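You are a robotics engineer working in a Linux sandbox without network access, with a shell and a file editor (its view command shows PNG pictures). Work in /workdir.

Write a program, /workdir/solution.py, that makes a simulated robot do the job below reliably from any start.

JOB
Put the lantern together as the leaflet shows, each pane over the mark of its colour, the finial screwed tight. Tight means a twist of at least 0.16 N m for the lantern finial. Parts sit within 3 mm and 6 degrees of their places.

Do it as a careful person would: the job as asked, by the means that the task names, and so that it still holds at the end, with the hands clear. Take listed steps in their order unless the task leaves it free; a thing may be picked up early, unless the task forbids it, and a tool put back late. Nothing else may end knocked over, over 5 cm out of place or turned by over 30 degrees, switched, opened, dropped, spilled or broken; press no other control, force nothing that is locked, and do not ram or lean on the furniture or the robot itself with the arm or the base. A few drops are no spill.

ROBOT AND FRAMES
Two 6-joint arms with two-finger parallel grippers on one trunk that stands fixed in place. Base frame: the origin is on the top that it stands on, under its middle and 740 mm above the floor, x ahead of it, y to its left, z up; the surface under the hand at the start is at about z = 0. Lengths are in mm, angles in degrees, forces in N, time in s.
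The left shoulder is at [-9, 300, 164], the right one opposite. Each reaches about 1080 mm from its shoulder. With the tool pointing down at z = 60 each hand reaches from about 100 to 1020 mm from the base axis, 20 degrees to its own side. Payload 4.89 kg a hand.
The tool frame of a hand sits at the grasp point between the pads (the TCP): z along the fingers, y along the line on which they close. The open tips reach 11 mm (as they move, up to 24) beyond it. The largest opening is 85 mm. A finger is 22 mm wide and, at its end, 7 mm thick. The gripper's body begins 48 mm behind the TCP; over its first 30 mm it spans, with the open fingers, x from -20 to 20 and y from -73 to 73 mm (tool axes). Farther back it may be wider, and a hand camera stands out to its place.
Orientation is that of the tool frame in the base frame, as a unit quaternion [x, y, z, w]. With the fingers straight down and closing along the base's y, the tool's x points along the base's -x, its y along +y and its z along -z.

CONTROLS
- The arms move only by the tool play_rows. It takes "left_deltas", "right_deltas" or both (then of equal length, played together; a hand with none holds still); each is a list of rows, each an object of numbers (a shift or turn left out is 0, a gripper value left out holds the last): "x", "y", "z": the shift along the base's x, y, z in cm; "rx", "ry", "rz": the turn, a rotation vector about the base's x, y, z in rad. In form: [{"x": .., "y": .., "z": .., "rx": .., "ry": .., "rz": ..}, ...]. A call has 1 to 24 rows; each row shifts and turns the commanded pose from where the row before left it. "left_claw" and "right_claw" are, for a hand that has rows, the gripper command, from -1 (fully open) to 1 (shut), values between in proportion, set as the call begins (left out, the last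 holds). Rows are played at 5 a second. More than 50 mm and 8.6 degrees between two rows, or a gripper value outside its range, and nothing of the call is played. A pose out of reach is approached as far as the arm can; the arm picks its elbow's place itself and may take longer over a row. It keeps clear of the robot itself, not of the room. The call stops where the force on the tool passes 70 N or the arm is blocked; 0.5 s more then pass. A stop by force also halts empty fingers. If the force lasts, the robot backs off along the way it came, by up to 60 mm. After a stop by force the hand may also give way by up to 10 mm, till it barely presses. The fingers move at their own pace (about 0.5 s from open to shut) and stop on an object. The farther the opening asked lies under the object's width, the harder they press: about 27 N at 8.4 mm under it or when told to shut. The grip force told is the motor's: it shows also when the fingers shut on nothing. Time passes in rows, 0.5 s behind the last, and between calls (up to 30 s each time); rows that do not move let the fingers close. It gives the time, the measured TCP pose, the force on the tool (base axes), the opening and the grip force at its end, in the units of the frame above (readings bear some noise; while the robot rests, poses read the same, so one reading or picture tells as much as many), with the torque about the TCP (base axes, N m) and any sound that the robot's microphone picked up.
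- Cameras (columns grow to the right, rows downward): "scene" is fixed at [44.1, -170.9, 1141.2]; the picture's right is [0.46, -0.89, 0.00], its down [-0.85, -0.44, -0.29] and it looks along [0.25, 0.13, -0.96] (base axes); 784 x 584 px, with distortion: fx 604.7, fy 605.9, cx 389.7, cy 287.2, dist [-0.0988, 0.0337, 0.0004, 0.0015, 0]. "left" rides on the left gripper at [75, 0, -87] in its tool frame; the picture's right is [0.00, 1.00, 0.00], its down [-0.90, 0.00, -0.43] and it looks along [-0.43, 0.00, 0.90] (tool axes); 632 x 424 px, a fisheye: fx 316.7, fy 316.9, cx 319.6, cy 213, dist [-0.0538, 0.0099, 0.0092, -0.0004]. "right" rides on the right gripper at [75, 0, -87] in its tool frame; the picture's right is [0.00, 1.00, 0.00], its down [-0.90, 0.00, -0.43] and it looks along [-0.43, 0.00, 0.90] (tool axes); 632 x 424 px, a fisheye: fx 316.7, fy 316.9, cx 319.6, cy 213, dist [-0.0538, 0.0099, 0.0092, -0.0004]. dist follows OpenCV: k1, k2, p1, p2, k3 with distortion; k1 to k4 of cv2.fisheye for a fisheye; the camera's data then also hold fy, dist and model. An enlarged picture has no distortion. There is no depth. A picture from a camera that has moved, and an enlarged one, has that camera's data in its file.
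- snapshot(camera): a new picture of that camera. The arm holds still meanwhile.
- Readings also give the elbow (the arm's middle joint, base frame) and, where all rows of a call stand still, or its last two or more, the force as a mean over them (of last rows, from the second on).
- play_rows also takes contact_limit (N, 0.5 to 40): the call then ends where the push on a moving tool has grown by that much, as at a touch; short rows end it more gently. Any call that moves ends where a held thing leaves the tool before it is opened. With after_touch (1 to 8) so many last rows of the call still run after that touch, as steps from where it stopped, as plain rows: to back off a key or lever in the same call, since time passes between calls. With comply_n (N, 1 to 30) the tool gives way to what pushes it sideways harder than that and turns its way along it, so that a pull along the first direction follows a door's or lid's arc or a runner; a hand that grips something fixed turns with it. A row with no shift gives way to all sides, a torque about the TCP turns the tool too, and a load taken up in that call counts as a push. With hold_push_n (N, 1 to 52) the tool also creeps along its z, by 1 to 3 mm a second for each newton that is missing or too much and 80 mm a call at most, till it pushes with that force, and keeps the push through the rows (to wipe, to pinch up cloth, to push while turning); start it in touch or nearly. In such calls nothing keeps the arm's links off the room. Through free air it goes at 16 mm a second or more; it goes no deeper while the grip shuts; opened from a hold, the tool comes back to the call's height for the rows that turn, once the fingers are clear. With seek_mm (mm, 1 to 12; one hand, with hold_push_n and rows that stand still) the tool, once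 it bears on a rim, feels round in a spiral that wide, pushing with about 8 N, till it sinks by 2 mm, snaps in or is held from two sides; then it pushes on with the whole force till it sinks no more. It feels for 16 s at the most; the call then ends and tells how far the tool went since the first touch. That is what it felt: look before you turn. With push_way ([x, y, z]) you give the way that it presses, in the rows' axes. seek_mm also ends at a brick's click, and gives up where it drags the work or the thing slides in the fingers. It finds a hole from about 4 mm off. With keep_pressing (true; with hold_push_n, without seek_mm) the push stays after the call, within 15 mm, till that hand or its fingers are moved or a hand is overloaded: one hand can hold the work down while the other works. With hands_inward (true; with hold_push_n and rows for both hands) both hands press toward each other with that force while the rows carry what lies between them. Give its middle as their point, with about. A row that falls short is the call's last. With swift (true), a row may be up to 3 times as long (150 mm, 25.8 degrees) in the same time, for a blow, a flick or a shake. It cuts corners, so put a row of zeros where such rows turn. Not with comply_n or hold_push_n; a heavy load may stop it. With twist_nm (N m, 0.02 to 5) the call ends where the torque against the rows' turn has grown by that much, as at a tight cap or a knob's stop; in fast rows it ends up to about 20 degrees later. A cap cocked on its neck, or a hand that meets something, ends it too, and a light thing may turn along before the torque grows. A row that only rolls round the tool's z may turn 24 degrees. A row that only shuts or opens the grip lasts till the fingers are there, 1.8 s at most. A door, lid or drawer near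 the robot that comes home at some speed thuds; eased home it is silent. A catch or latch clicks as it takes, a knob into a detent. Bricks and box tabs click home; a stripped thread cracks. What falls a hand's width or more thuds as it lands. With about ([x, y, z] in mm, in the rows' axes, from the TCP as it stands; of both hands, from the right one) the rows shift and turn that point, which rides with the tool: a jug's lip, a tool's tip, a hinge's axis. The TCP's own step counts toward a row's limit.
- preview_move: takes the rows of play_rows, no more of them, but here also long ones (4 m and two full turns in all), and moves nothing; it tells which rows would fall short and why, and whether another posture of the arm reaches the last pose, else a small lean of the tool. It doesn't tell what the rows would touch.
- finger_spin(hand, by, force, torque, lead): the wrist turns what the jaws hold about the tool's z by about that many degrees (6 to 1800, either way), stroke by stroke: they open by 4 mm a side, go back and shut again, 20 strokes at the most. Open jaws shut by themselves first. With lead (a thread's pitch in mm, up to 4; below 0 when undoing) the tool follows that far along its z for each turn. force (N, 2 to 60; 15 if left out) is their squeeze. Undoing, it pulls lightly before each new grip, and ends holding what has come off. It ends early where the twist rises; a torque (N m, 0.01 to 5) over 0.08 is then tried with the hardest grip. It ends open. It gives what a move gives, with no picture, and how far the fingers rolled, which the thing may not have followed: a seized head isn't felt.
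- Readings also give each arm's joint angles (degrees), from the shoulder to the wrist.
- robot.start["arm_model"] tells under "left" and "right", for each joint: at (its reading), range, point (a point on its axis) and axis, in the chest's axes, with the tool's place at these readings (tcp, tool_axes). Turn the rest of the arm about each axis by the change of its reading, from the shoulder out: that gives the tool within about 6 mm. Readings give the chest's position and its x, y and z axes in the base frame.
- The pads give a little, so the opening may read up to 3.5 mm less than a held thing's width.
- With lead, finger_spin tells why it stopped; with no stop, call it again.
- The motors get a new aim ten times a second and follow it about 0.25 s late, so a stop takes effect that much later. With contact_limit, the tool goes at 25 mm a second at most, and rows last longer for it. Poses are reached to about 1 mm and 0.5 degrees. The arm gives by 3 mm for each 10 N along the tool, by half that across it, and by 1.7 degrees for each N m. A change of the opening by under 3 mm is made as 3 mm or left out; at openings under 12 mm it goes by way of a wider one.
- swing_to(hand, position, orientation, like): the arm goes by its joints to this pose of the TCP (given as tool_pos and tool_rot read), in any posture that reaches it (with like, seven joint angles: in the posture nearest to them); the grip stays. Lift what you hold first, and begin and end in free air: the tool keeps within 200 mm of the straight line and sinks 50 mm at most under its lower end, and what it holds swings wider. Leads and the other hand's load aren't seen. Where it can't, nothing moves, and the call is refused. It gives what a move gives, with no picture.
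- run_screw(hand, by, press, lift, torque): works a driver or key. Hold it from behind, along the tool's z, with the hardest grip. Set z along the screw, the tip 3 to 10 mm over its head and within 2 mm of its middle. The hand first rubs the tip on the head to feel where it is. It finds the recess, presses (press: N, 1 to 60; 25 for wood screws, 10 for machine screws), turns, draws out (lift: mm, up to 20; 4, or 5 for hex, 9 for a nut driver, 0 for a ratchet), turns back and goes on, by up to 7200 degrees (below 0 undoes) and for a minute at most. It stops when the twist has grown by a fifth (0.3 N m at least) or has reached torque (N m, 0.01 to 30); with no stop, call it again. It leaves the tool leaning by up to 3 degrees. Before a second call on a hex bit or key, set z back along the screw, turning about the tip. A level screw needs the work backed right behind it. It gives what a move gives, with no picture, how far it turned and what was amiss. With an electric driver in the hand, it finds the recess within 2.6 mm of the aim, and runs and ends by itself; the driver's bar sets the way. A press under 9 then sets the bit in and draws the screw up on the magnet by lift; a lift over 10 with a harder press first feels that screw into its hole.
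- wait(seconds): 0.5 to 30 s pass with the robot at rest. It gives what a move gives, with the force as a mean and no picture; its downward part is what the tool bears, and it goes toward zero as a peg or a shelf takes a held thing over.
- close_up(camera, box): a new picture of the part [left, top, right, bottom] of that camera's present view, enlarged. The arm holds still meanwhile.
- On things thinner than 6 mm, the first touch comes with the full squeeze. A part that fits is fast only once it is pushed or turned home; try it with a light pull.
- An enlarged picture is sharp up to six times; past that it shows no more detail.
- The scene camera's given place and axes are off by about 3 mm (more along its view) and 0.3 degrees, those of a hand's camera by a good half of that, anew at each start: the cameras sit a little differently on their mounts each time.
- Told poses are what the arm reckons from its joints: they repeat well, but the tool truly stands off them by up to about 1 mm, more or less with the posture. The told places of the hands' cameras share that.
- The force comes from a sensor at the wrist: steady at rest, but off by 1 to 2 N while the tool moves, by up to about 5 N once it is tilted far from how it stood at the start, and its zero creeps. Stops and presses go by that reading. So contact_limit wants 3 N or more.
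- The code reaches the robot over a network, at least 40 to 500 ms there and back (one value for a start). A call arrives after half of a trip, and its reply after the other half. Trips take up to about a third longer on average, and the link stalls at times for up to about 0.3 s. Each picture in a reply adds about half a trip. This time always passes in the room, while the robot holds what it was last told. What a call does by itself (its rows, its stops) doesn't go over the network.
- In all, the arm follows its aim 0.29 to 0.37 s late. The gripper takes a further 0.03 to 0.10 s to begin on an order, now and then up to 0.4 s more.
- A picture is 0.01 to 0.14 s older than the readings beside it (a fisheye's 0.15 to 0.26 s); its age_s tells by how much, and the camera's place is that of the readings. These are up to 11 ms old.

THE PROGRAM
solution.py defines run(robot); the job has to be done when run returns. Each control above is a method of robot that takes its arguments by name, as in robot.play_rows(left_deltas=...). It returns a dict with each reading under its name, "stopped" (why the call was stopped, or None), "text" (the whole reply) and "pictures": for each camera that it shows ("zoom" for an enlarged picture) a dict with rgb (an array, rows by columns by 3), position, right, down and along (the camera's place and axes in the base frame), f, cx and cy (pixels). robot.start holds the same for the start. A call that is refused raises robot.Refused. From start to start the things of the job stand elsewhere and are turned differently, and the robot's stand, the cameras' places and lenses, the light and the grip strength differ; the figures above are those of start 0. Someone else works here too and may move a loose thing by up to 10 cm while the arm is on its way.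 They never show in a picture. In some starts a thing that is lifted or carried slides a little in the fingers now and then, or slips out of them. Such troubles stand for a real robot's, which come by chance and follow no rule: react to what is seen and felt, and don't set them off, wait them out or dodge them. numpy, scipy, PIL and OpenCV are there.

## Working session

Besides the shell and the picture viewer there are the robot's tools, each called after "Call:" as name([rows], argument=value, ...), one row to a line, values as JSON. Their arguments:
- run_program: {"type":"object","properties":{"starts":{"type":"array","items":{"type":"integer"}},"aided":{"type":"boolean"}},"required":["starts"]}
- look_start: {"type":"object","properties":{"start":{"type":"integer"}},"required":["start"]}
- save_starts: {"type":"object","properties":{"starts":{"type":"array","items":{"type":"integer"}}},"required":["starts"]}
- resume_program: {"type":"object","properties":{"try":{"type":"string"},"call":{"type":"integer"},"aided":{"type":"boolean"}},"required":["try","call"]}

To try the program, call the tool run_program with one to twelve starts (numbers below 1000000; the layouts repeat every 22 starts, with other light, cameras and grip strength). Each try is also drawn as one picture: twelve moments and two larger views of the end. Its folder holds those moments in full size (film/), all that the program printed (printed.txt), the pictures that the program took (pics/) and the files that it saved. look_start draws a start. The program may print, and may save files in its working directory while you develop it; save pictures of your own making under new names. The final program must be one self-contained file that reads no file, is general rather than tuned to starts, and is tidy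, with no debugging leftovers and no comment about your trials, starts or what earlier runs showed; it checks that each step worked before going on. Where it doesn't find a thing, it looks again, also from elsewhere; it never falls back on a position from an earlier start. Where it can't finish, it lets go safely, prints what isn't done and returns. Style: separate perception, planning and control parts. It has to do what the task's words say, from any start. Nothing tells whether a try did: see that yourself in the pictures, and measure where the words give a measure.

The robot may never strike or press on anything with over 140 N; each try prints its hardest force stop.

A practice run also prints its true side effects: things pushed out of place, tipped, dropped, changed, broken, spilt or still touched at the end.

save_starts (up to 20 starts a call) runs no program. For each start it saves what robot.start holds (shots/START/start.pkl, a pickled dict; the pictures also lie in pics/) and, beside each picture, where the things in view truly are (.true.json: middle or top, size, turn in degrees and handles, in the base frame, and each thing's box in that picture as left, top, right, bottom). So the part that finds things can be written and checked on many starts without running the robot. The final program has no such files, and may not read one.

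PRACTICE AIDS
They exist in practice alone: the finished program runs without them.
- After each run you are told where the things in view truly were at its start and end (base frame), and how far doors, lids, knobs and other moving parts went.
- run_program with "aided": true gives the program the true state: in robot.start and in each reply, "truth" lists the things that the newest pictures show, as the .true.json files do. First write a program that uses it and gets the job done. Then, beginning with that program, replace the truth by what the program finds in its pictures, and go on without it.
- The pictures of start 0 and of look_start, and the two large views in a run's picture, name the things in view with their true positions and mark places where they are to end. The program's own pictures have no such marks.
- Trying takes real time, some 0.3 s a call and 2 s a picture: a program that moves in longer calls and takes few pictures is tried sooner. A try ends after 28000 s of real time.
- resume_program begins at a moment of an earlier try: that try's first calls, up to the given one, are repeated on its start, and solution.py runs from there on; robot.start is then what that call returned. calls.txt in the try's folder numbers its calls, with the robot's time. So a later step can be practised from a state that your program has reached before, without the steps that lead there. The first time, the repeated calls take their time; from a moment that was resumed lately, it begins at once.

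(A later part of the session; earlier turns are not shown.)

```bash
cd /workdir && ls && wc -l src/*.py && cat src/a_geometry.py src/b_parts.py
```

```text
build.sh
dev
mk.sh
mont.py
pics
runs
shots
solution.py
src
src_034
start0
truth.py
  237 src/a_geometry.py
  179 src/b_parts.py
  356 src/c_vision.py
  110 src/d_eyes.py
  109 src/e_arm.py
  184 src/f_room.py
  238 src/g_plan.py
  162 src/h_control.py
  314 src/i_job.py
 1889 total
"""Assemble the glazed lantern: cup, candle, eight panes, roof, dome and finial.

Lengths are in mm, angles in degrees; a pose is a 4 x 4 matrix in the base frame.
"""
import collections
import contextlib
import functools
import itertools
import operator
from dataclasses import dataclass, field, replace

import cv2
import numpy as np
from scipy import ndimage
from scipy.spatial import Delaunay
from scipy.spatial.transform import Rotation


# ============================================================================ geometry

UP = np.array([0.0, 0.0, 1.0])


def unit(v):
    v = np.asarray(v, float)
    return v / np.maximum(np.linalg.norm(v, axis=-1, keepdims=True), 1e-9)


def shift(x=0.0, y=0.0, z=0.0):
    pose = np.eye(4)
    pose[:3, 3] = x, y, z
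    return pose


def turn(axis, degrees):
    pose = np.eye(4)
    pose[:3, :3] = Rotation.from_euler(axis, degrees, degrees=True).as_matrix()
    return pose


def twist(step):
    """The pose, or poses, of a shift and a rotation vector in degrees: six numbers each."""
    step = np.asarray(step, float)
    pose = np.zeros(step.shape[:-1] + (4, 4))
    pose[..., :3, :3] = Rotation.from_rotvec(step[..., 3:], degrees=True).as_matrix()
    pose[..., :3, 3] = step[..., :3]
    pose[..., 3, 3] = 1.0
    return pose


def untwist(pose):
    return np.r_[pose[:3, 3], Rotation.from_matrix(pose[:3, :3]).as_rotvec(degrees=True)]


def inverse(pose):
    return np.linalg.inv(pose)


def carry(pose, points):
    """Points given in the frame of a pose (or of each of several), in the outer frame."""
    return np.asarray(points, float) @ np.swapaxes(pose[..., :3, :3], -1, -2) + pose[..., None, :3, 3]


def heading(pose, column=0):
    return np.degrees(np.arctan2(pose[1, column], pose[0, column]))


def lean(pose):
    """The angle between a pose's z axis and the vertical."""
    return np.degrees(np.arccos(np.clip(pose[..., 2, 2], -1.0, 1.0)))


def angle_between(a, b):
    return np.degrees(np.arccos(np.clip(((a[..., :3, :3] * b[..., :3, :3]).sum((-1, -2)) - 1) / 2, -1.0, 1.0)))


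def wrap(degrees, period=360.0):
    return (degrees + period / 2) % period - period / 2


def distance(a, b):
    return np.linalg.norm(a[..., :3, 3] - b[..., :3, 3], axis=-1)


def spread(x, y, z):
    return np.stack(np.meshgrid(x, y, z, indexing="ij"), -1).reshape(-1, 3).astype(float)


def blend(start, goal, step=45.0, angle=8.0):
    """Poses along the straight way from start (left out) to goal."""
    move = goal[:3, 3] - start[:3, 3]
    spin = Rotation.from_matrix(goal[:3, :3] @ start[:3, :3].T).as_rotvec(degrees=True)
    count = int(max(1, np.ceil(np.linalg.norm(move) / step), np.ceil(np.linalg.norm(spin) / angle)))
    share = np.arange(1, count + 1)[:, None] / count
    poses = twist(np.hstack([start[:3, 3] + share * move, share * spin]))
    poses[:, :3, :3] = poses[:, :3, :3] @ start[:3, :3]
    return poses


class Solids:
    """A set of boxes and upright cylinders, for distances and lines of sight."""

    def __init__(self, poses=(), halves=(), rounds=()):
        self.poses = np.reshape(poses, (-1, 4, 4))
        self.halves = np.reshape(halves, (-1, 3)).astype(float)
        self.rounds = np.array(rounds, bool)

    @classmethod
    def box(cls, pose, x, y, z):
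        """The box that spans the ranges x, y and z in the frame of the pose."""
        spans = np.array([x, y, z], float)
        return cls(pose @ shift(*spans.mean(1)), np.ptp(spans, axis=1) / 2, [False])

    @classmethod
    def cylinder(cls, pose, radius, z):
        return cls(pose @ shift(z=np.mean(z)), (radius, radius, np.ptp(z) / 2), [True])

    def __add__(self, other):
        return Solids(np.concatenate([self.poses, other.poses]), np.concatenate([self.halves, other.halves]),
                      np.concatenate([self.rounds, other.rounds]))

    def at(self, pose):
        return Solids(pose @ self.poses, self.halves, self.rounds)

    def rims(self):
        """Points round the bottom and the top of each solid."""
        around = np.radians(np.arange(0, 360, 22.5))
        rings = np.array([(np.cos(a), np.sin(a), z) for a in around for z in (-1, 1)])
        shapes = np.where(self.rounds[:, None, None], rings, np.clip(1.5 * rings, -1, 1))
        return carry(self.poses, shapes * self.halves[:, None]).reshape(-1, 3)

    def _local(self, points):
        return (points.reshape(1, -1, 3) - self.poses[:, None, :3, 3]) @ self.poses[:, :3, :3]

    def _gaps(self, points):
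        local = self._local(points)
        gaps = np.abs(local) - self.halves[:, None]
        gaps[self.rounds, :, 0] = np.hypot(local[self.rounds, :, 0], local[self.rounds, :, 1]) - self.halves[self.rounds, :1]
        gaps[self.rounds, :, 1] = -np.inf
        return np.sqrt((np.maximum(gaps, 0.0) ** 2).sum(-1)) + np.minimum(gaps.max(-1), 0.0)

    def distance(self, points):
        """The distance of each point from the nearest solid, below zero inside one."""
        return self._gaps(points).min(0, initial=np.inf).reshape(points.shape[:-1])

    def top(self, point, radius):
        """The height of the highest solid within a radius of the vertical through a point."""
        tops = self.poses[:, 2, 3] + (np.abs(self.poses[:, 2, :3]) * self.halves).sum(1)
        line = np.c_[np.tile(point[:2], (30, 1)), np.linspace(0, 290, 30)]
        return float(tops[self._gaps(line).min(1) < radius].max(initial=0.0))

    def hide(self, points, eye):
        """Which of the points have a solid between them and the eye."""
        start = self._local(eye)
        way = self._local(points) - start + 1e-9
        ends = (np.array([-1.0, 1.0])[:, None, None, None] * self.halves[:, None] - start) / way
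        enter, leave = ends.min(0).max(-1), np.minimum(ends.max(0).min(-1), 1.0)
        flat = (way[..., :2] ** 2).sum(-1)
        nearest = -(start[..., :2] * way[..., :2]).sum(-1) / flat
        chord = nearest ** 2 - ((start[..., :2] ** 2).sum(-1) - self.halves[:, :1] ** 2) / flat
        chord = np.where(self.rounds[:, None], np.sign(chord) * np.sqrt(np.abs(chord)), np.inf)
        return (np.maximum(np.maximum(enter, nearest - chord), 0.0) < np.minimum(leave, nearest + chord)).any(0)


@dataclass
class Edges:
    """Short pieces of a surface's edges: middles, vectors, the normals on both sides, and which are sharp."""
    points: np.ndarray
    vectors: np.ndarray
    normals: np.ndarray
    sharp: np.ndarray

    @classmethod
    def cut(cls, starts, ends, normals, sharp, spacing):
        counts = np.ceil(np.linalg.norm(ends - starts, axis=1) / spacing).astype(int)
        edge = np.repeat(np.arange(len(counts)), counts)
        vectors = (ends - starts)[edge] / counts[edge, None]
        piece = np.arange(len(edge)) - (np.cumsum(counts) - counts)[edge] + 0.5
        return cls(starts[edge] + piece[:, None] * vectors, vectors, normals[edge], sharp[edge])

    @classmethod
    def skin(cls, rings, spacing=1.5):
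        """The edges of the surface through rings of corners, each anticlockwise, from the bottom up."""
        onward = np.roll(rings, -1, axis=1)
        cap = np.broadcast_to(UP, rings[:1].shape)
        faces = np.concatenate([-cap, unit(np.cross(onward[1:] - rings[:-1], rings[1:] - onward[:-1])), cap])
        normals = np.concatenate([np.stack([faces[:-1], faces[1:]], -2),
                                  np.stack([np.roll(faces, 1, axis=1), faces], -2)[1:-1]])
        sharp = (normals[..., 0, :] * normals[..., 1, :]).sum(-1) < 0.85
        sharp[[0, len(rings) - 1]] = True
        return cls.cut(np.concatenate([rings, rings[:-1]]).reshape(-1, 3), np.concatenate([onward, rings[1:]]).reshape(-1, 3),
                       normals.reshape(-1, 2, 3), sharp.ravel(), spacing)

    @classmethod
    def lathe(cls, profile, facets=72):
        """The edges of a turned part, from its (radius, height) profile; with few facets, radii are apothems."""
        bearings = (np.arange(facets) + 0.5) * 2 * np.pi / facets
        around = np.stack([np.cos(bearings), np.sin(bearings), 0 * bearings], -1) / np.cos(np.pi / facets)
        return cls.skin(np.array([r * around + z * UP for r, z in profile]))

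    @classmethod
    def block(cls, x, y, z, spacing=1.0):
        return cls.skin(np.array([[(x, -y, h), (x, y, h), (-x, y, h), (-x, -y, h)] for h in (0, z)], float), spacing)

    @classmethod
    def marking(cls, corners, spacing=1.5):
        """The outline of a flat patch, its corners anticlockwise as seen."""
        corners = np.array(corners, float)
        normal = unit(np.cross(corners[1] - corners[0], corners[2] - corners[1]))
        return cls.cut(corners, np.roll(corners, -1, axis=0), np.tile(normal, (len(corners), 2, 1)),
                       np.ones(len(corners), bool), spacing)

    def __add__(self, other):
        return Edges(*(np.concatenate(pair) for pair in zip(vars(self).values(), vars(other).values())))

    def __mul__(self, weight):
        return Edges(self.points, self.vectors * weight, self.normals, self.sharp)

    def __getitem__(self, chosen):
        return Edges(*(values[chosen] for values in vars(self).values()))

    def at(self, pose):
        return Edges(carry(pose, self.points), self.vectors @ pose[:3, :3].T, self.normals @ pose[:3, :3].T, self.sharp)

    def facing(self, eye):
        """The pieces that show from there: sharp edges at the front, and the outline."""
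        front = ((eye - self.points)[:, None] * self.normals).sum(-1) > 0
        return self[np.where(self.sharp, front.any(1), front[:, 0] != front[:, 1])]


def together(shapes):
    return functools.reduce(operator.add, shapes)


def eightfold(shape):
    """A shape and its copies at every 45 degrees about z."""
    return together(shape.at(turn("z", 45 * k)) for k in range(8))


# ============================================================================ the parts

PANE_COLOURS = ("red", "yellow", "green", "blue")    # the leaflet's order
MARK_COLOURS = ("green", "blue", "red", "yellow") * 2    # anticlockwise from the frame's x axis
HERE = shift()


@dataclass(eq=False)
class Kind:
    """A kind of thing, in its own frame: the origin under its middle, z up as it is fitted."""
    name: str
    size: tuple    # width, height
    edges: Edges
    paint: dict    # colour: points that show it
    solids: Solids
    core: Solids = field(default_factory=Solids)    # what hides its own edges
    period: float = 0.0    # the turn about z after which it looks the same; 0 for turned parts
    rests: tuple = ((0, 0),)    # its pitch and its spin where it rests by itself, the usual way first
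    tumbles: tuple = tuple((pitch, 0) for pitch in range(0, 181, 18))    # the same after a fall, when it may lean on things
    blur: float = 0.35    # how far off its edges may show
    tint: float = np.inf    # how far below its top it shows its colour from above

    def resting(self, pitch, spin):
        """Its pose on the table with its middle over the origin, spun about its axis and tipped over."""
        tipped = turn("y", pitch) @ turn("z", spin) @ shift(z=-self.size[1] / 2)
        return shift(z=-carry(tipped, self.edges.points)[:, 2].min() if pitch else self.size[1] / 2) @ tipped

    def stances(self, poses):
        """The poses with their middles over the origin, each turned all round in steps small enough for a search."""
        step = min(10.0, 700 / max(self.size)) if self.period != 360 else 5.0
        return np.array([turn("z", yaw) @ shift(*-self.middle(pose)[:2]) @ pose for pose in poses
                         for yaw in np.arange(0, 360 if 5 < lean(pose) < 175 else self.period or 1, step)])

    def alike(self, pose):
        """The poses in which it rests and looks just as it does in this one."""
        if not self.period and 8 < lean(pose) < 172:
            return (shift(*pose[:3, 3]) @ turn("z", heading(pose, 2)) @ turn("y", lean(pose)))[None]
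        ends = [HERE, shift(z=self.size[1]) @ turn("y", 180)] if self in PANES.values() else [HERE]
        return np.array([pose @ end @ turn("z", yaw) for end in ends for yaw in np.arange(0, 360, self.period or 15)])

    def nearest_alike(self, pose, wanted):
        poses = self.alike(pose)
        return poses[angle_between(poses, wanted).argmin()]

    def middle(self, pose):
        return carry(pose, [(0, 0, self.size[1] / 2)])[0]


def inside(radius, low, high):
    """Points spread through an upright cylinder."""
    around = np.radians(np.arange(0, 360, 60))
    return np.array([(radius * np.cos(a + z), radius * np.sin(a + z), z) for z in np.linspace(low, high, 4) for a in around])


def disc(along, across):
    around = np.radians(np.arange(0, 360, 15))
    return Edges.marking(np.stack([along * np.cos(around), across * np.sin(around), 0 * around], -1))


def rectangle(x, y, spacing=1.5):
    return Edges.marking([(x[0], y[0], 0), (x[1], y[0], 0), (x[1], y[1], 0), (x[0], y[1], 0)], spacing)


def stack(*tiers):
    """Upright cylinders, each given by its radius and its top."""
    return together(Solids.cylinder(HERE, radius, (0, top)) for radius, top in tiers)


def frame_kind():
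    posts = eightfold(together(Solids.box(HERE, (57, 67), lips, (24, 116)) for lips in ((16, 27), (-27, -16))))
    spots = spread((41, 51), (-9, 0, 9), [24])
    paint = {colour: np.vstack([carry(turn("z", 45 * k + half), spots) for half in (0, 180)])
             for k, colour in enumerate(MARK_COLOURS[:4])}
    marks = eightfold(rectangle((37, 55), (-15, 15)).at(shift(z=24)))
    return Kind("frame", (160, 116), marks, paint, posts + stack((84, 23), (22.8, 33)), posts, 180)


def roof_kind():
    dots = eightfold(disc(1.95, 2.5).at(shift(52.7, 0, 27.7) @ turn("y", 35.4)))
    edges = Edges.lathe([(72.8, 13.2), (20.7, 50.2)], 8) + dots * 2 + Edges.lathe([(20, 52), (20, 75)])
    paint = np.vstack([inside(30, 15, 40), inside(58, 12, 16)])
    return Kind("roof", (150, 121), edges, {"brass": paint},
                stack((79, 25), (61, 38), (41, 50), (20, 75), (4, 121)), stack((19, 74)), 45,
                tumbles=((0, 0), *itertools.product((12, 24), (0, 15, 30))))


def leaflet_kind():
    sheet, across = shift(0, -96.3, 0) @ turn("x", 60.5), (-217, 217)
    paint = carry(sheet, spread(np.linspace(-200, 200, 11), np.linspace(10, 295, 8), [0]))
    solids = (Solids.box(sheet, across, (0, 308), (-4, 6)) + Solids.box(HERE, across, (50, 102), (0, 270))
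              + Solids.box(HERE, across, (-25, 50), (0, 125)))
    return Kind("leaflet", (420, 265), rectangle((-210.7, 210.7), (0, 305), 8).at(sheet), {"paper": paint}, solids, period=360)


def rack_kind():
    bars = together(rectangle((-34, 34), bar) for bar in ((-92, -75), (-69, -27), (-21, 21), (27, 69), (75, 92)))
    paint = spread((-28, 0, 28), (-84, -58, -38, -10, 10, 38, 58, 84), [28])
    return Kind("rack", (184, 28), bars.at(shift(z=28)), {"wood": paint},
                Solids.box(HERE, (-34, 34), (-92, 92), (0, 28)), period=180)


def pane_kind(colour):
    edges = Edges.block(20, 2, 91)
    across = np.abs(edges.vectors[:, 1]) > 0
    return Kind(f"{colour} pane", (40, 91), edges[~across] + edges[across] * 5,
                {colour: spread((-19.5, -15, -5, 5, 15, 19.5), [0], (0, 0.5, 11, 28, 45, 63, 80, 90.5, 91))},
                Solids.box(HERE, (-20, 20), (-2, 2), (0, 91)), period=180, rests=((0, 0), (90, 0), (90, 90)),
                tumbles=((0, 0), *itertools.product((45, 70, 90), (0, 45, 70, 90, 110, 135))), tint=13)


def dome_kind():
    radii = (12.5, 18.3, 22.2, 24.6, 25.6, 25.7, 24.8, 22.8, 20.0, 16.9, 13.6, 10.0)
    skin = Edges.lathe(zip(radii, np.linspace(0, 34, len(radii))))
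    holes = disc(4.55, 4.55).at(shift(z=34)) + disc(5.8, 5.8).at(turn("y", 180))
    return Kind("dome", (50, 34), skin[~skin.sharp] + holes * 3, {"copper": inside(13, 8, 22)},
                stack((25.5, 24), (17, 34)), rests=((0, 0), (70, 0), (180, 0)), blur=0.7)


FRAME, ROOF, LEAFLET, RACK, DOME = frame_kind(), roof_kind(), leaflet_kind(), rack_kind(), dome_kind()
PANES = {colour: pane_kind(colour) for colour in PANE_COLOURS}
CUP = Kind("cup", (36, 30), Edges.lathe([(18, 0), (18, 30), (14.8, 30)]), {"grey": inside(10, 8, 28)},
           stack((18, 30)), rests=((0, 0), (90, 0), (180, 0)))
CANDLE = Kind("candle", (26, 66), Edges.lathe([(13, 0), (13, 66)]) + Edges.lathe([(0.7, 66), (0.7, 71)]) * 2,
              {"wax": inside(7, 20, 66)}, stack((13, 66)), Solids.cylinder(HERE, 12, (1, 65)), rests=((0, 0), (90, 0)))
FINIAL = Kind("finial", (26, 39.5), Edges.lathe([(12.4, 0), (13, 1.2), (13, 16), (6, 21.5), (8, 28.5), (0.3, 39.5)]),
              {"brass": np.vstack([inside(6, 4, 13), inside(2, 20, 30)])}, stack((13, 18), (8, 39.5)),
              Solids.cylinder(HERE, 12, (1, 16)) + Solids.cylinder(HERE, 5, (16, 31)), rests=((90, 0), (0, 0), (116, 0)))
RACK_SLOTS = np.array([shift(0, y, 12) for y in (-72, -24, 24, 72)])
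STEPS = [CUP, CANDLE, *(PANES[colour] for colour in PANE_COLOURS for _ in range(2)), ROOF, DOME, FINIAL]


@dataclass
class Handling:
    """How a part is held, and where it belongs."""
    pinch: float    # the height at which the pads take it
    width: float    # its width there
    base: Kind    # what it is fitted to
    seat: float    # its height on that
    guide: float    # how far above that it enters its guide
    tilt: float    # how far the hand may lean when fitting it
    slant: float = 50.0    # how far it may lean elsewhere


HANDLING = {CUP: Handling(23, 36, FRAME, 24, 10, 15), CANDLE: Handling(54, 26, FRAME, 29.5, 24.5, 30),
            ROOF: Handling(66, 40, FRAME, 107, 9, 30), DOME: Handling(14, 49, ROOF, 75, 46, 30, 60),
            FINIAL: Handling(12, 26, ROOF, 108.7, 4.8, 0), FRAME: Handling(27, 0, None, 0, 0, 0),
            **dict.fromkeys(PANES.values(), Handling(81, 4, FRAME, 24, 92, 15))}
GROOVE_APOTHEM, SLOT_DEPTH = 62.0, 16.0
THREAD_PITCH, THREAD_LENGTH = 1.25, 7.5


def by_edges(kind, grip):
    """Whether a grip, the tool's pose in the part's frame, has a pane by its long edges."""
    return kind in PANES.values() and abs(grip[0, 1]) > 0.7


def span(kind, grip):
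    """How wide a part is between the pads."""
    return kind.size[0] if by_edges(kind, grip) else HANDLING[kind].width


@dataclass(eq=False)
class Thing:
    kind: Kind
    pose: np.ndarray
    carrier: "Thing" = None    # the frame or the rack that it is in
    votes: collections.Counter = field(default_factory=collections.Counter)    # for a pane, what it has looked like

    @property
    def fitted(self):
        return self.carrier is not None and self.carrier.kind is FRAME

    def solids(self):
        return self.kind.solids.at(self.pose)

    def middle(self):
        return self.kind.middle(self.pose)
```

```bash
cd /workdir && cat src/c_vision.py
```

```text
# ============================================================================ perception: pictures

def band(values, low, high, soft):
    return np.clip(np.minimum(values - low, high - values) / soft + 0.5, 0.0, 1.0)


class Camera:
    """Where a picture was taken from, and its lens."""

    def __init__(self, picture, pose=None):
        if pose is None:
            pose = shift(*picture["position"])
            pose[:3, :3] = Rotation.from_matrix(np.array([picture[k] for k in ("right", "down", "along")]).T).as_matrix()
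        self.pose = pose
        self.focal = np.array([picture["f"], picture.get("fy", picture["f"])])
        self.centre = np.array([picture["cx"], picture["cy"]])
        self.fisheye = picture["dist"] if picture.get("model") == "fisheye" else None
        self.size = np.array(picture["rgb"].shape[1::-1])

    @property
    def eye(self):
        return self.pose[:3, 3]

    def project(self, points):
        local = (points - self.eye) @ self.pose[:3, :3]
        if self.fisheye is None:
            return local[..., :2] / np.maximum(local[..., 2:], 1e-3) * self.focal + self.centre
        off = np.hypot(local[..., :1], local[..., 1:2]) + 1e-9
        angle = np.minimum(np.arctan2(off, local[..., 2:]), 1.5)
        return local[..., :2] / off * angle * np.polyval([*self.fisheye[::-1], 1.0], angle ** 2) * self.focal + self.centre

    def shows(self, pixels):
        framed = ((pixels > 2) & (pixels < self.size - 3)).all(-1)
        return framed if self.fisheye is None else framed & (np.linalg.norm(pixels - self.centre, axis=-1) < 312)

    def scale(self, point):
        """Pixels to the mm at a point."""
        way = point - self.eye
        return self.focal[0] / max(way @ self.pose[:3, 2] if self.fisheye is None else np.linalg.norm(way), 20.0)


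class View(Camera):
    """A picture with its colours and edges, and what stands in the way in it."""

    HUES = {"red": (-25, 19, 0.45), "yellow": (38, 60, 0.56), "green": (65, 180, 0.25), "blue": (-155, -90, 0.2),
            "brass": (31, 52, 0.55), "copper": (10, 28, 0.45), "wood": (22, 44, 0.28)}

    def __init__(self, side, picture, correction, grey, balls):
        super().__init__(picture)
        self.side, self.calibrated = side, correction is not None
        self.pose = self.pose @ correction if self.calibrated else self.pose
        self.balls = balls[np.linalg.norm(balls[:, :3] - self.eye, axis=1) > balls[:, 3] + 5]
        balanced = picture["rgb"].astype(np.float32) * (0.4 / grey).astype(np.float32)
        self.hsv = cv2.cvtColor(cv2.GaussianBlur(balanced, (0, 0), 0.8), cv2.COLOR_RGB2HSV)
        self.lab = cv2.cvtColor(np.clip(balanced, 0, 1), cv2.COLOR_RGB2Lab) * np.float32([1.0, 1.5, 1.5])
        self.slopes, self.noise = self._slopes(cv2.GaussianBlur(self.lab, (0, 0), 1.2))
        self.colours = {}

    @staticmethod
    def _slopes(picture):
        slopes = [cv2.Sobel(picture, cv2.CV_32F, dx, 1 - dx, scale=0.125) for dx in (1, 0)]
        return slopes, max(2.5 * np.percentile(np.sqrt((slopes[0] ** 2 + slopes[1] ** 2).sum(-1)), 25), 0.3)

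    def colour(self, name):
        """For each pixel, how well it has that colour, from 0 to 1."""
        if name not in self.colours:
            self.colours[name] = self._colour(name)
        return self.colours[name]

    def _colour(self, name):
        hue, saturation, value = np.moveaxis(self.hsv, -1, 0)
        if name == "paper":
            return band(value, 0.58, 9, 0.1) * band(saturation, -1, 0.095, 0.04)
        if name == "wax":
            return band(value, 0.3, 9, 0.2) * band(saturation, -1, 0.36, 0.1)
        if name == "grey":
            return band(saturation * value, -1, 0.13, 0.08)
        if name in ("lighter", "darker"):
            contrast = self.lab[..., 0] - cv2.medianBlur(self.lab[..., 0].astype(np.uint8), 41)
            return np.clip((contrast if name == "lighter" else -contrast) / 12 - 0.15, 0, 1)
        if name == "pale":
            return self.colour("lighter") * self.colour("wax") * band(value, 0.5, 9, 0.1)
        if name == "glint":
            return (self.colour("lighter") + self.colour("darker")) * self.colour("grey")
        if name == "table":
            return band(saturation, -1, 0.11, 0.05) * band(value, 0.2, 0.66, 0.08) * (1 - self.colour("glint"))
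        if name == "marks":
            return np.minimum(3 * sum(self.colour(mark) for mark in ("red", "green", "blue")), 1) + self.colour("brass")
        low, high, least = self.HUES[name]
        return band(wrap(hue - (low + high) / 2), (low - high) / 2, (high - low) / 2, 6) * band(saturation, least, 2, 0.12)

    def grain(self, coarseness):
        """The directions of the edges, as doubled angles, in a picture that many times smaller."""
        small = cv2.resize(self.lab, None, fx=1 / coarseness, fy=1 / coarseness, interpolation=cv2.INTER_AREA)
        (across, down), noise = self._slopes(cv2.GaussianBlur(small, (0, 0), 0.7))
        power = (across ** 2 + down ** 2).sum(-1) + max(2 * noise, 1.5) ** 2
        return np.stack([(across ** 2 - down ** 2).sum(-1), 2 * (across * down).sum(-1)], -1) / power[..., None]

    def at(self, picture, pixels, coarseness=1.0):
        """A picture's values at the nearest pixels; zero outside it."""
        index = np.clip((pixels + 0.5) / coarseness, 0, np.array(picture.shape[1::-1]) - 1).astype(int)
        values = picture[index[..., 1], index[..., 0]]
        values[~self.shows(pixels)] = 0
        return values

    def open_to(self, points, solids):
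        """Which points are in the picture with nothing in front of them."""
        way = points - self.eye
        centres = self.balls[:, :3] - self.eye
        lengths = (way ** 2).sum(-1, keepdims=True)
        along = way @ centres.T
        share = np.clip(along / lengths, 0, 1)
        behind_ball = (centres ** 2).sum(-1) - 2 * share * along + share ** 2 * lengths < self.balls[:, 3] ** 2
        return self.shows(self.project(points)) & ~behind_ball.any(1) & ~solids.hide(points - 1.5 * unit(way), self.eye)

    def edge_offsets(self, pixels, normals, reach):
        """How far along each normal the nearest clear edge lies, in pixels; NaN where there is none."""
        steps = np.linspace(-reach, reach, int(2 * reach) | 1)
        places = (pixels[:, None] + steps[:, None] * normals[:, None]).astype(np.float32)
        across, down = (cv2.remap(slope, places, None, cv2.INTER_LINEAR) for slope in self.slopes)
        x, y = normals.T[:, :, None, None]
        strength = np.linalg.norm(across * x + down * y, axis=-1)
        middle, before, after = strength[:, 1:-1], strength[:, :-2], strength[:, 2:]
        peaks = (middle > before) & (middle >= after) & (middle > self.noise)
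        peaks &= middle > 1.5 * np.linalg.norm(down * x - across * y, axis=-1)[:, 1:-1]
        merit = peaks * middle / (middle + 4 * self.noise) * np.exp(-(steps[1:-1] / reach) ** 2)
        best = np.arange(len(pixels)), merit.argmax(1)
        between = (after - before)[best] / np.maximum(2 * (2 * middle - before - after)[best], 1e-6)
        return np.where(peaks[best], steps[1:-1][best[1]] + between * (steps[1] - steps[0]), np.nan)


# ============================================================================ perception: fitting the parts' shapes

class Trace:
    """The edges of a kind that show in a view at a pose, as points evenly spread over the picture."""

    def __init__(self, view, kind, pose, screen, count):
        edges = kind.edges.at(pose).facing(view.eye)
        ways = view.project(edges.points + edges.vectors / 2) - view.project(edges.points - edges.vectors / 2)
        lengths = np.linalg.norm(ways, axis=1)
        chosen = np.searchsorted(lengths.cumsum(), (np.arange(count) + 0.5) / count * lengths.sum())
        chosen = chosen[chosen < len(lengths)]
        chosen = chosen[view.open_to(edges.points[chosen], screen + kind.core.at(pose))]
        self.view, self.share = view, len(chosen) / count
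        self.length = self.share * lengths.sum() / view.scale(pose[:3, 3])
        self.points = carry(inverse(pose), edges.points[chosen])
        self.pixels = view.project(edges.points[chosen])
        self.normals = unit(ways[chosen]) @ np.array([[0.0, 1.0], [-1.0, 0.0]])

    def snap(self, reach):
        """Moves the points onto the picture's edges within reach (pixels), and drops those that find none."""
        offsets = self.view.edge_offsets(self.pixels, self.normals, reach) if len(self.points) else np.zeros(0)
        found = np.isfinite(offsets)
        self.weights = self._weights()[found]
        self.pixels = (self.pixels + offsets[:, None] * self.normals)[found]
        self.points, self.normals = self.points[found], self.normals[found]
        return self

    def _weights(self):
        """Shares of the points that give the same weight to each of eight sectors round their middle."""
        if len(self.pixels) < 8:
            return np.zeros(len(self.pixels))
        across, along = np.linalg.svd(self.pixels - self.pixels.mean(0), full_matrices=False)[0].T
        sectors = np.round(np.arctan2(across, along) / np.pi * 4).astype(int) % 8
        weights = 1 / (np.bincount(sectors) + 3)[sectors]
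        return weights / weights.sum()

    def misses(self, pose):
        return ((self.view.project(carry(pose, self.points)) - self.pixels) * self.normals).sum(-1)


def settle(misses, start, spreads, tolerance):
    """The numbers, each within about its spread of zero, that make most of the misses small."""
    free = np.flatnonzero(spreads)
    numbers = np.array(start, float)
    for _ in range(4):
        now = misses(numbers)
        slopes = np.stack([(misses(numbers + 0.01 * np.eye(len(numbers))[k]) - now) / 0.01 for k in free], -1)
        weights = 0.15 / (1 + (now / tolerance) ** 2) ** 2 / tolerance ** 2
        prior = np.asarray(spreads, float)[free] ** -2
        numbers[free] -= np.linalg.solve(slopes.T * weights @ slopes + np.diag(prior),
                                         slopes.T @ (weights * now) + prior * numbers[free])
    return numbers


@dataclass
class Fit:
    view: View
    kind: Kind
    pose: np.ndarray
    support: float    # the share of the edges in sight that the picture bears out
    paint: float    # how well the colours agree
    share: float    # the share of the edges that is in sight
    merit: float

    @property
    def good(self):
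        return self.support > 0.5 and self.paint > 0.4 and self.share > 0.25


def painted(view, kind, poses, screen):
    """How well the colours agree, for poses that lie close together."""
    agreement = []
    for colour, points in kind.paint.items():
        placed = carry(poses, points)
        middle = placed[len(poses) // 2]
        showing = view.open_to(middle, screen) & (middle[:, 2] > middle[:, 2].max() - kind.tint)
        agreement.append(view.at(view.colour(colour), view.project(placed[:, showing])))
    agreement = np.hstack(agreement)
    return agreement.sum(1) / max(agreement.shape[1], 3)


def refine(views, kind, pose, axes, spreads, screen, reach=3.0):
    """Fits a pose that is right to about reach (mm); it may shift along and turn about the axes by the spreads."""
    def moved(numbers):
        return axes @ twist(numbers) @ local

    def misses(numbers):
        pose = moved(numbers)
        return np.concatenate([trace.misses(pose) for trace in traces])

    local, numbers = inverse(axes) @ pose, np.zeros(6)
    scale = views[0].scale(pose[:3, 3])
    close = max(1.2, kind.blur * scale)
    for pixels in np.geomspace(max(reach * scale, 3 * close), 2.5 * close, 4):
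        traces = [Trace(view, kind, moved(numbers), screen, 320).snap(pixels) for view in views]
        numbers = settle(misses, numbers, spreads, pixels / 2.5)
    pose = moved(numbers)
    screen = screen + kind.core.at(pose) if kind is FRAME else screen
    marks = [(trace.weights[np.abs(trace.misses(pose)) < close].sum(), painted(trace.view, kind, pose[None], screen)[0],
              trace.share, trace.length) for trace in traces]
    support, paint, share, length = np.average(marks, axis=0, weights=[trace.share + 1e-6 for trace in traces])
    return Fit(views[0], kind, pose, support, paint, share, (support - 0.4) * length * (0.2 + paint))


def leads(view, kind, stances, radius, screen):
    """Each stance, shifted by up to the radius to where it matches the view best; the most promising first."""
    step = max(radius / 12, 1.0)
    grid = np.arange(-12, 13) * step
    shifts = twist(np.pad(spread(grid, grid, [0]), ((0, 0), (0, 3))))
    coarseness = max(1.0, step * view.scale(stances[0][:3, 3]) / 1.3)
    grain = view.grain(coarseness)
    best = []
    for stance in stances:
        trace = Trace(view, kind, stance, screen, 90)
        across, down = trace.normals.T
        poses = shifts @ stance
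        found = view.at(grain, view.project(carry(poses, trace.points)), coarseness)
        edges = (found[..., 0] * (across ** 2 - down ** 2) + found[..., 1] * 2 * across * down).sum(1) / max(len(down), 40)
        scores = (edges + 0.1) * (painted(view, kind, poses, screen) + 0.2)
        best.append((scores.max(), poses[scores.argmax()]))
    return [pose for _, pose in sorted(best, key=lambda lead: -lead[0])]


def search(view, kind, stances, radius, screen):
    """The best fit of a kind that rests in one of the stances, shifted by up to the radius."""
    spreads = (8, 8, 0.7 if view.calibrated else 4, 0, 0, 8)
    fits = [refine([view], kind, pose, shift(*kind.middle(pose)), spreads, screen, max(radius / 8, 1.5) + 1)
            for pose in leads(view, kind, stances, radius, screen)[:4]]
    return max(fits, key=lambda fit: fit.merit)


def search_fallen(views, kind, point, radius, screen):
    """The best fit of a part that the first view shows near a point, resting in any way on the table or on a rack."""
    sight = (point - views[0].eye) / (point - views[0].eye)[2]
    fits = []
    for floor, tumble in itertools.product({0.0, min(screen.top(point, radius), RACK.size[1])}, kind.tumbles):
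        resting = shift(z=floor) @ kind.resting(*tumble)
        x, y, _ = point + (kind.middle(resting) - point)[2] * sight
        for pose in leads(views[0], kind, shift(x, y) @ kind.stances([resting]), radius, screen)[:2]:
            for used in (views[:1], views, views):
                fit = refine(used, kind, pose, shift(*kind.middle(pose)), (8, 8, 2, 8, 8, 8), screen, 4)
                pose = fit.pose
            fits.append(fit)
    return max(fits, key=lambda fit: fit.merit)


def read_slot(view, slot, screen):
    """The pane that best fits a slot of a rack, in which it may lean and stand off the middle."""
    any_pane, spreads = PANES["red"], (5, 0.7, 0.5, 4, 0.5, 1)
    fits = [refine([view], any_pane, slot @ shift(along) @ turn("x", tilt), slot, spreads, screen)
            for along in (0, -8, 8) for tilt in (0, -4, 4)]
    fit = max(fits, key=lambda fit: fit.support)
    paints = {kind: painted(view, kind, fit.pose[None], screen)[0] for kind in PANES.values()}
    kind = max(paints, key=paints.get)
    return replace(fit, kind=kind, paint=paints[kind])


def calibration(fits, screen):
    """How a camera sits off its told place, from fits of one thing seen from several sides; and that thing's pose."""
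    def arrange(numbers):
        for fit, pose in zip(fits, told):
            fit.view.pose = pose @ twist(numbers[:6])
        return first @ twist([*numbers[6:9], 0, 0, numbers[9]])

    def misses(numbers):
        pose = arrange(numbers)
        return np.concatenate([trace.misses(pose) / trace.view.scale(pose[:3, 3]) for trace in traces])

    told, first, numbers = [fit.view.pose for fit in fits], fits[0].pose.copy(), np.zeros(10)
    first[:3, 3] = np.mean([fit.pose[:3, 3] for fit in fits], axis=0)
    if fits[0].kind is FRAME:
        first[2, 3] = 0.0
    for reach in (4, 2.5, 1.5, 0.8, 0.6):
        pose = arrange(numbers)
        traces = [Trace(fit.view, fit.kind, pose, screen, 400).snap(max(3, reach * fit.view.scale(pose[:3, 3]))) for fit in fits]
        numbers = settle(misses, numbers, (2, 2, 2, 0.2, 0.2, 0.2, 5, 5, 0.5, 2), reach / 3)
    return twist(numbers[:6]), arrange(numbers)


# The colour and the size of the patch by which a kind is noticed, how far off its middle that may lie,
# and the support that tells it from anything else.
Patch = collections.namedtuple("Patch", "colour size radius support")
PATCHES = {FRAME: Patch("marks", 110, 36, 0.65), ROOF: Patch("brass", 110, 30, 0.55), RACK: Patch("wood", 80, 72, 0.55),
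           LEAFLET: Patch("paper", 300, 150, 0.65), CUP: Patch("glint", 28, 20, 0.6), CANDLE: Patch("pale", 22, 36, 0.68),
           DOME: Patch("copper", 36, 20, 0.42), FINIAL: Patch("brass", 20, 18, 0.48),
           **{pane: Patch(colour, 30, 36, 0.6) for colour, pane in PANES.items()}}
CELL = 4.0
CELLS = np.stack(np.meshgrid(np.arange(-150, 780, CELL), np.arange(-850, 850, CELL), 0.0), -1)[:, :, 0]


def table_cells(view):
    """Which cells lie within the outline of the table, as far as a wide view shows it."""
    bare = ndimage.binary_opening(view.at(view.colour("table"), view.project(CELLS)) > 0.5, iterations=8)
    within = np.zeros(bare.shape, np.uint8)
    if bare.any():
        cv2.fillConvexPoly(within, cv2.convexHull(cv2.findNonZero(bare.astype(np.uint8))), 1)
    return ndimage.binary_erosion(within, iterations=8)


def hints(view, kind, screen, fallen):
    """Where a wide view has a patch of the kind's colour and size on the bare table: (clearness, point) pairs."""
    colour, size, *_ = PATCHES[kind]
    cells = CELLS + (RACK.size[1] + 6 if fallen else np.vstack(list(kind.paint.values()))[:, 2].mean()) * UP
    pixels, width = view.project(cells), size / CELL
    clearness = ndimage.gaussian_filter(view.at(view.colour(colour), pixels), width / 3, mode="constant")
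    if kind is not LEAFLET:
        clutter = 1 - view.at(view.colour("table"), pixels)
        around = 2 * ndimage.gaussian_filter(clutter, 1.2 * width) - ndimage.gaussian_filter(clutter, 0.85 * width)
        clearness *= 1.1 - np.clip(around, 0, 1)
    peaks = (clearness == ndimage.maximum_filter(clearness, int(width))) & (clearness > 0.08)
    peaks &= fallen or kind is LEAFLET or table_cells(view)
    seen = view.open_to(cells[peaks], screen) & (screen.distance(cells[peaks]) > 4)
    return list(zip(clearness[peaks][seen], cells[peaks][seen]))


def table_grey(picture):
    """The colour that the table has in a wide picture."""
    camera = Camera(picture)
    pixels = camera.project(spread(np.arange(100, 500, 10), np.arange(-450, 450, 10), [0]))
    columns, rows = pixels[camera.shows(pixels)].astype(int).T
    colours = picture["rgb"][rows, columns].astype(float)
    saturation = np.ptp(colours, axis=1) / (colours.max(1) + 1)
    return np.median(colours[saturation <= np.percentile(saturation, 60)], axis=0)
```

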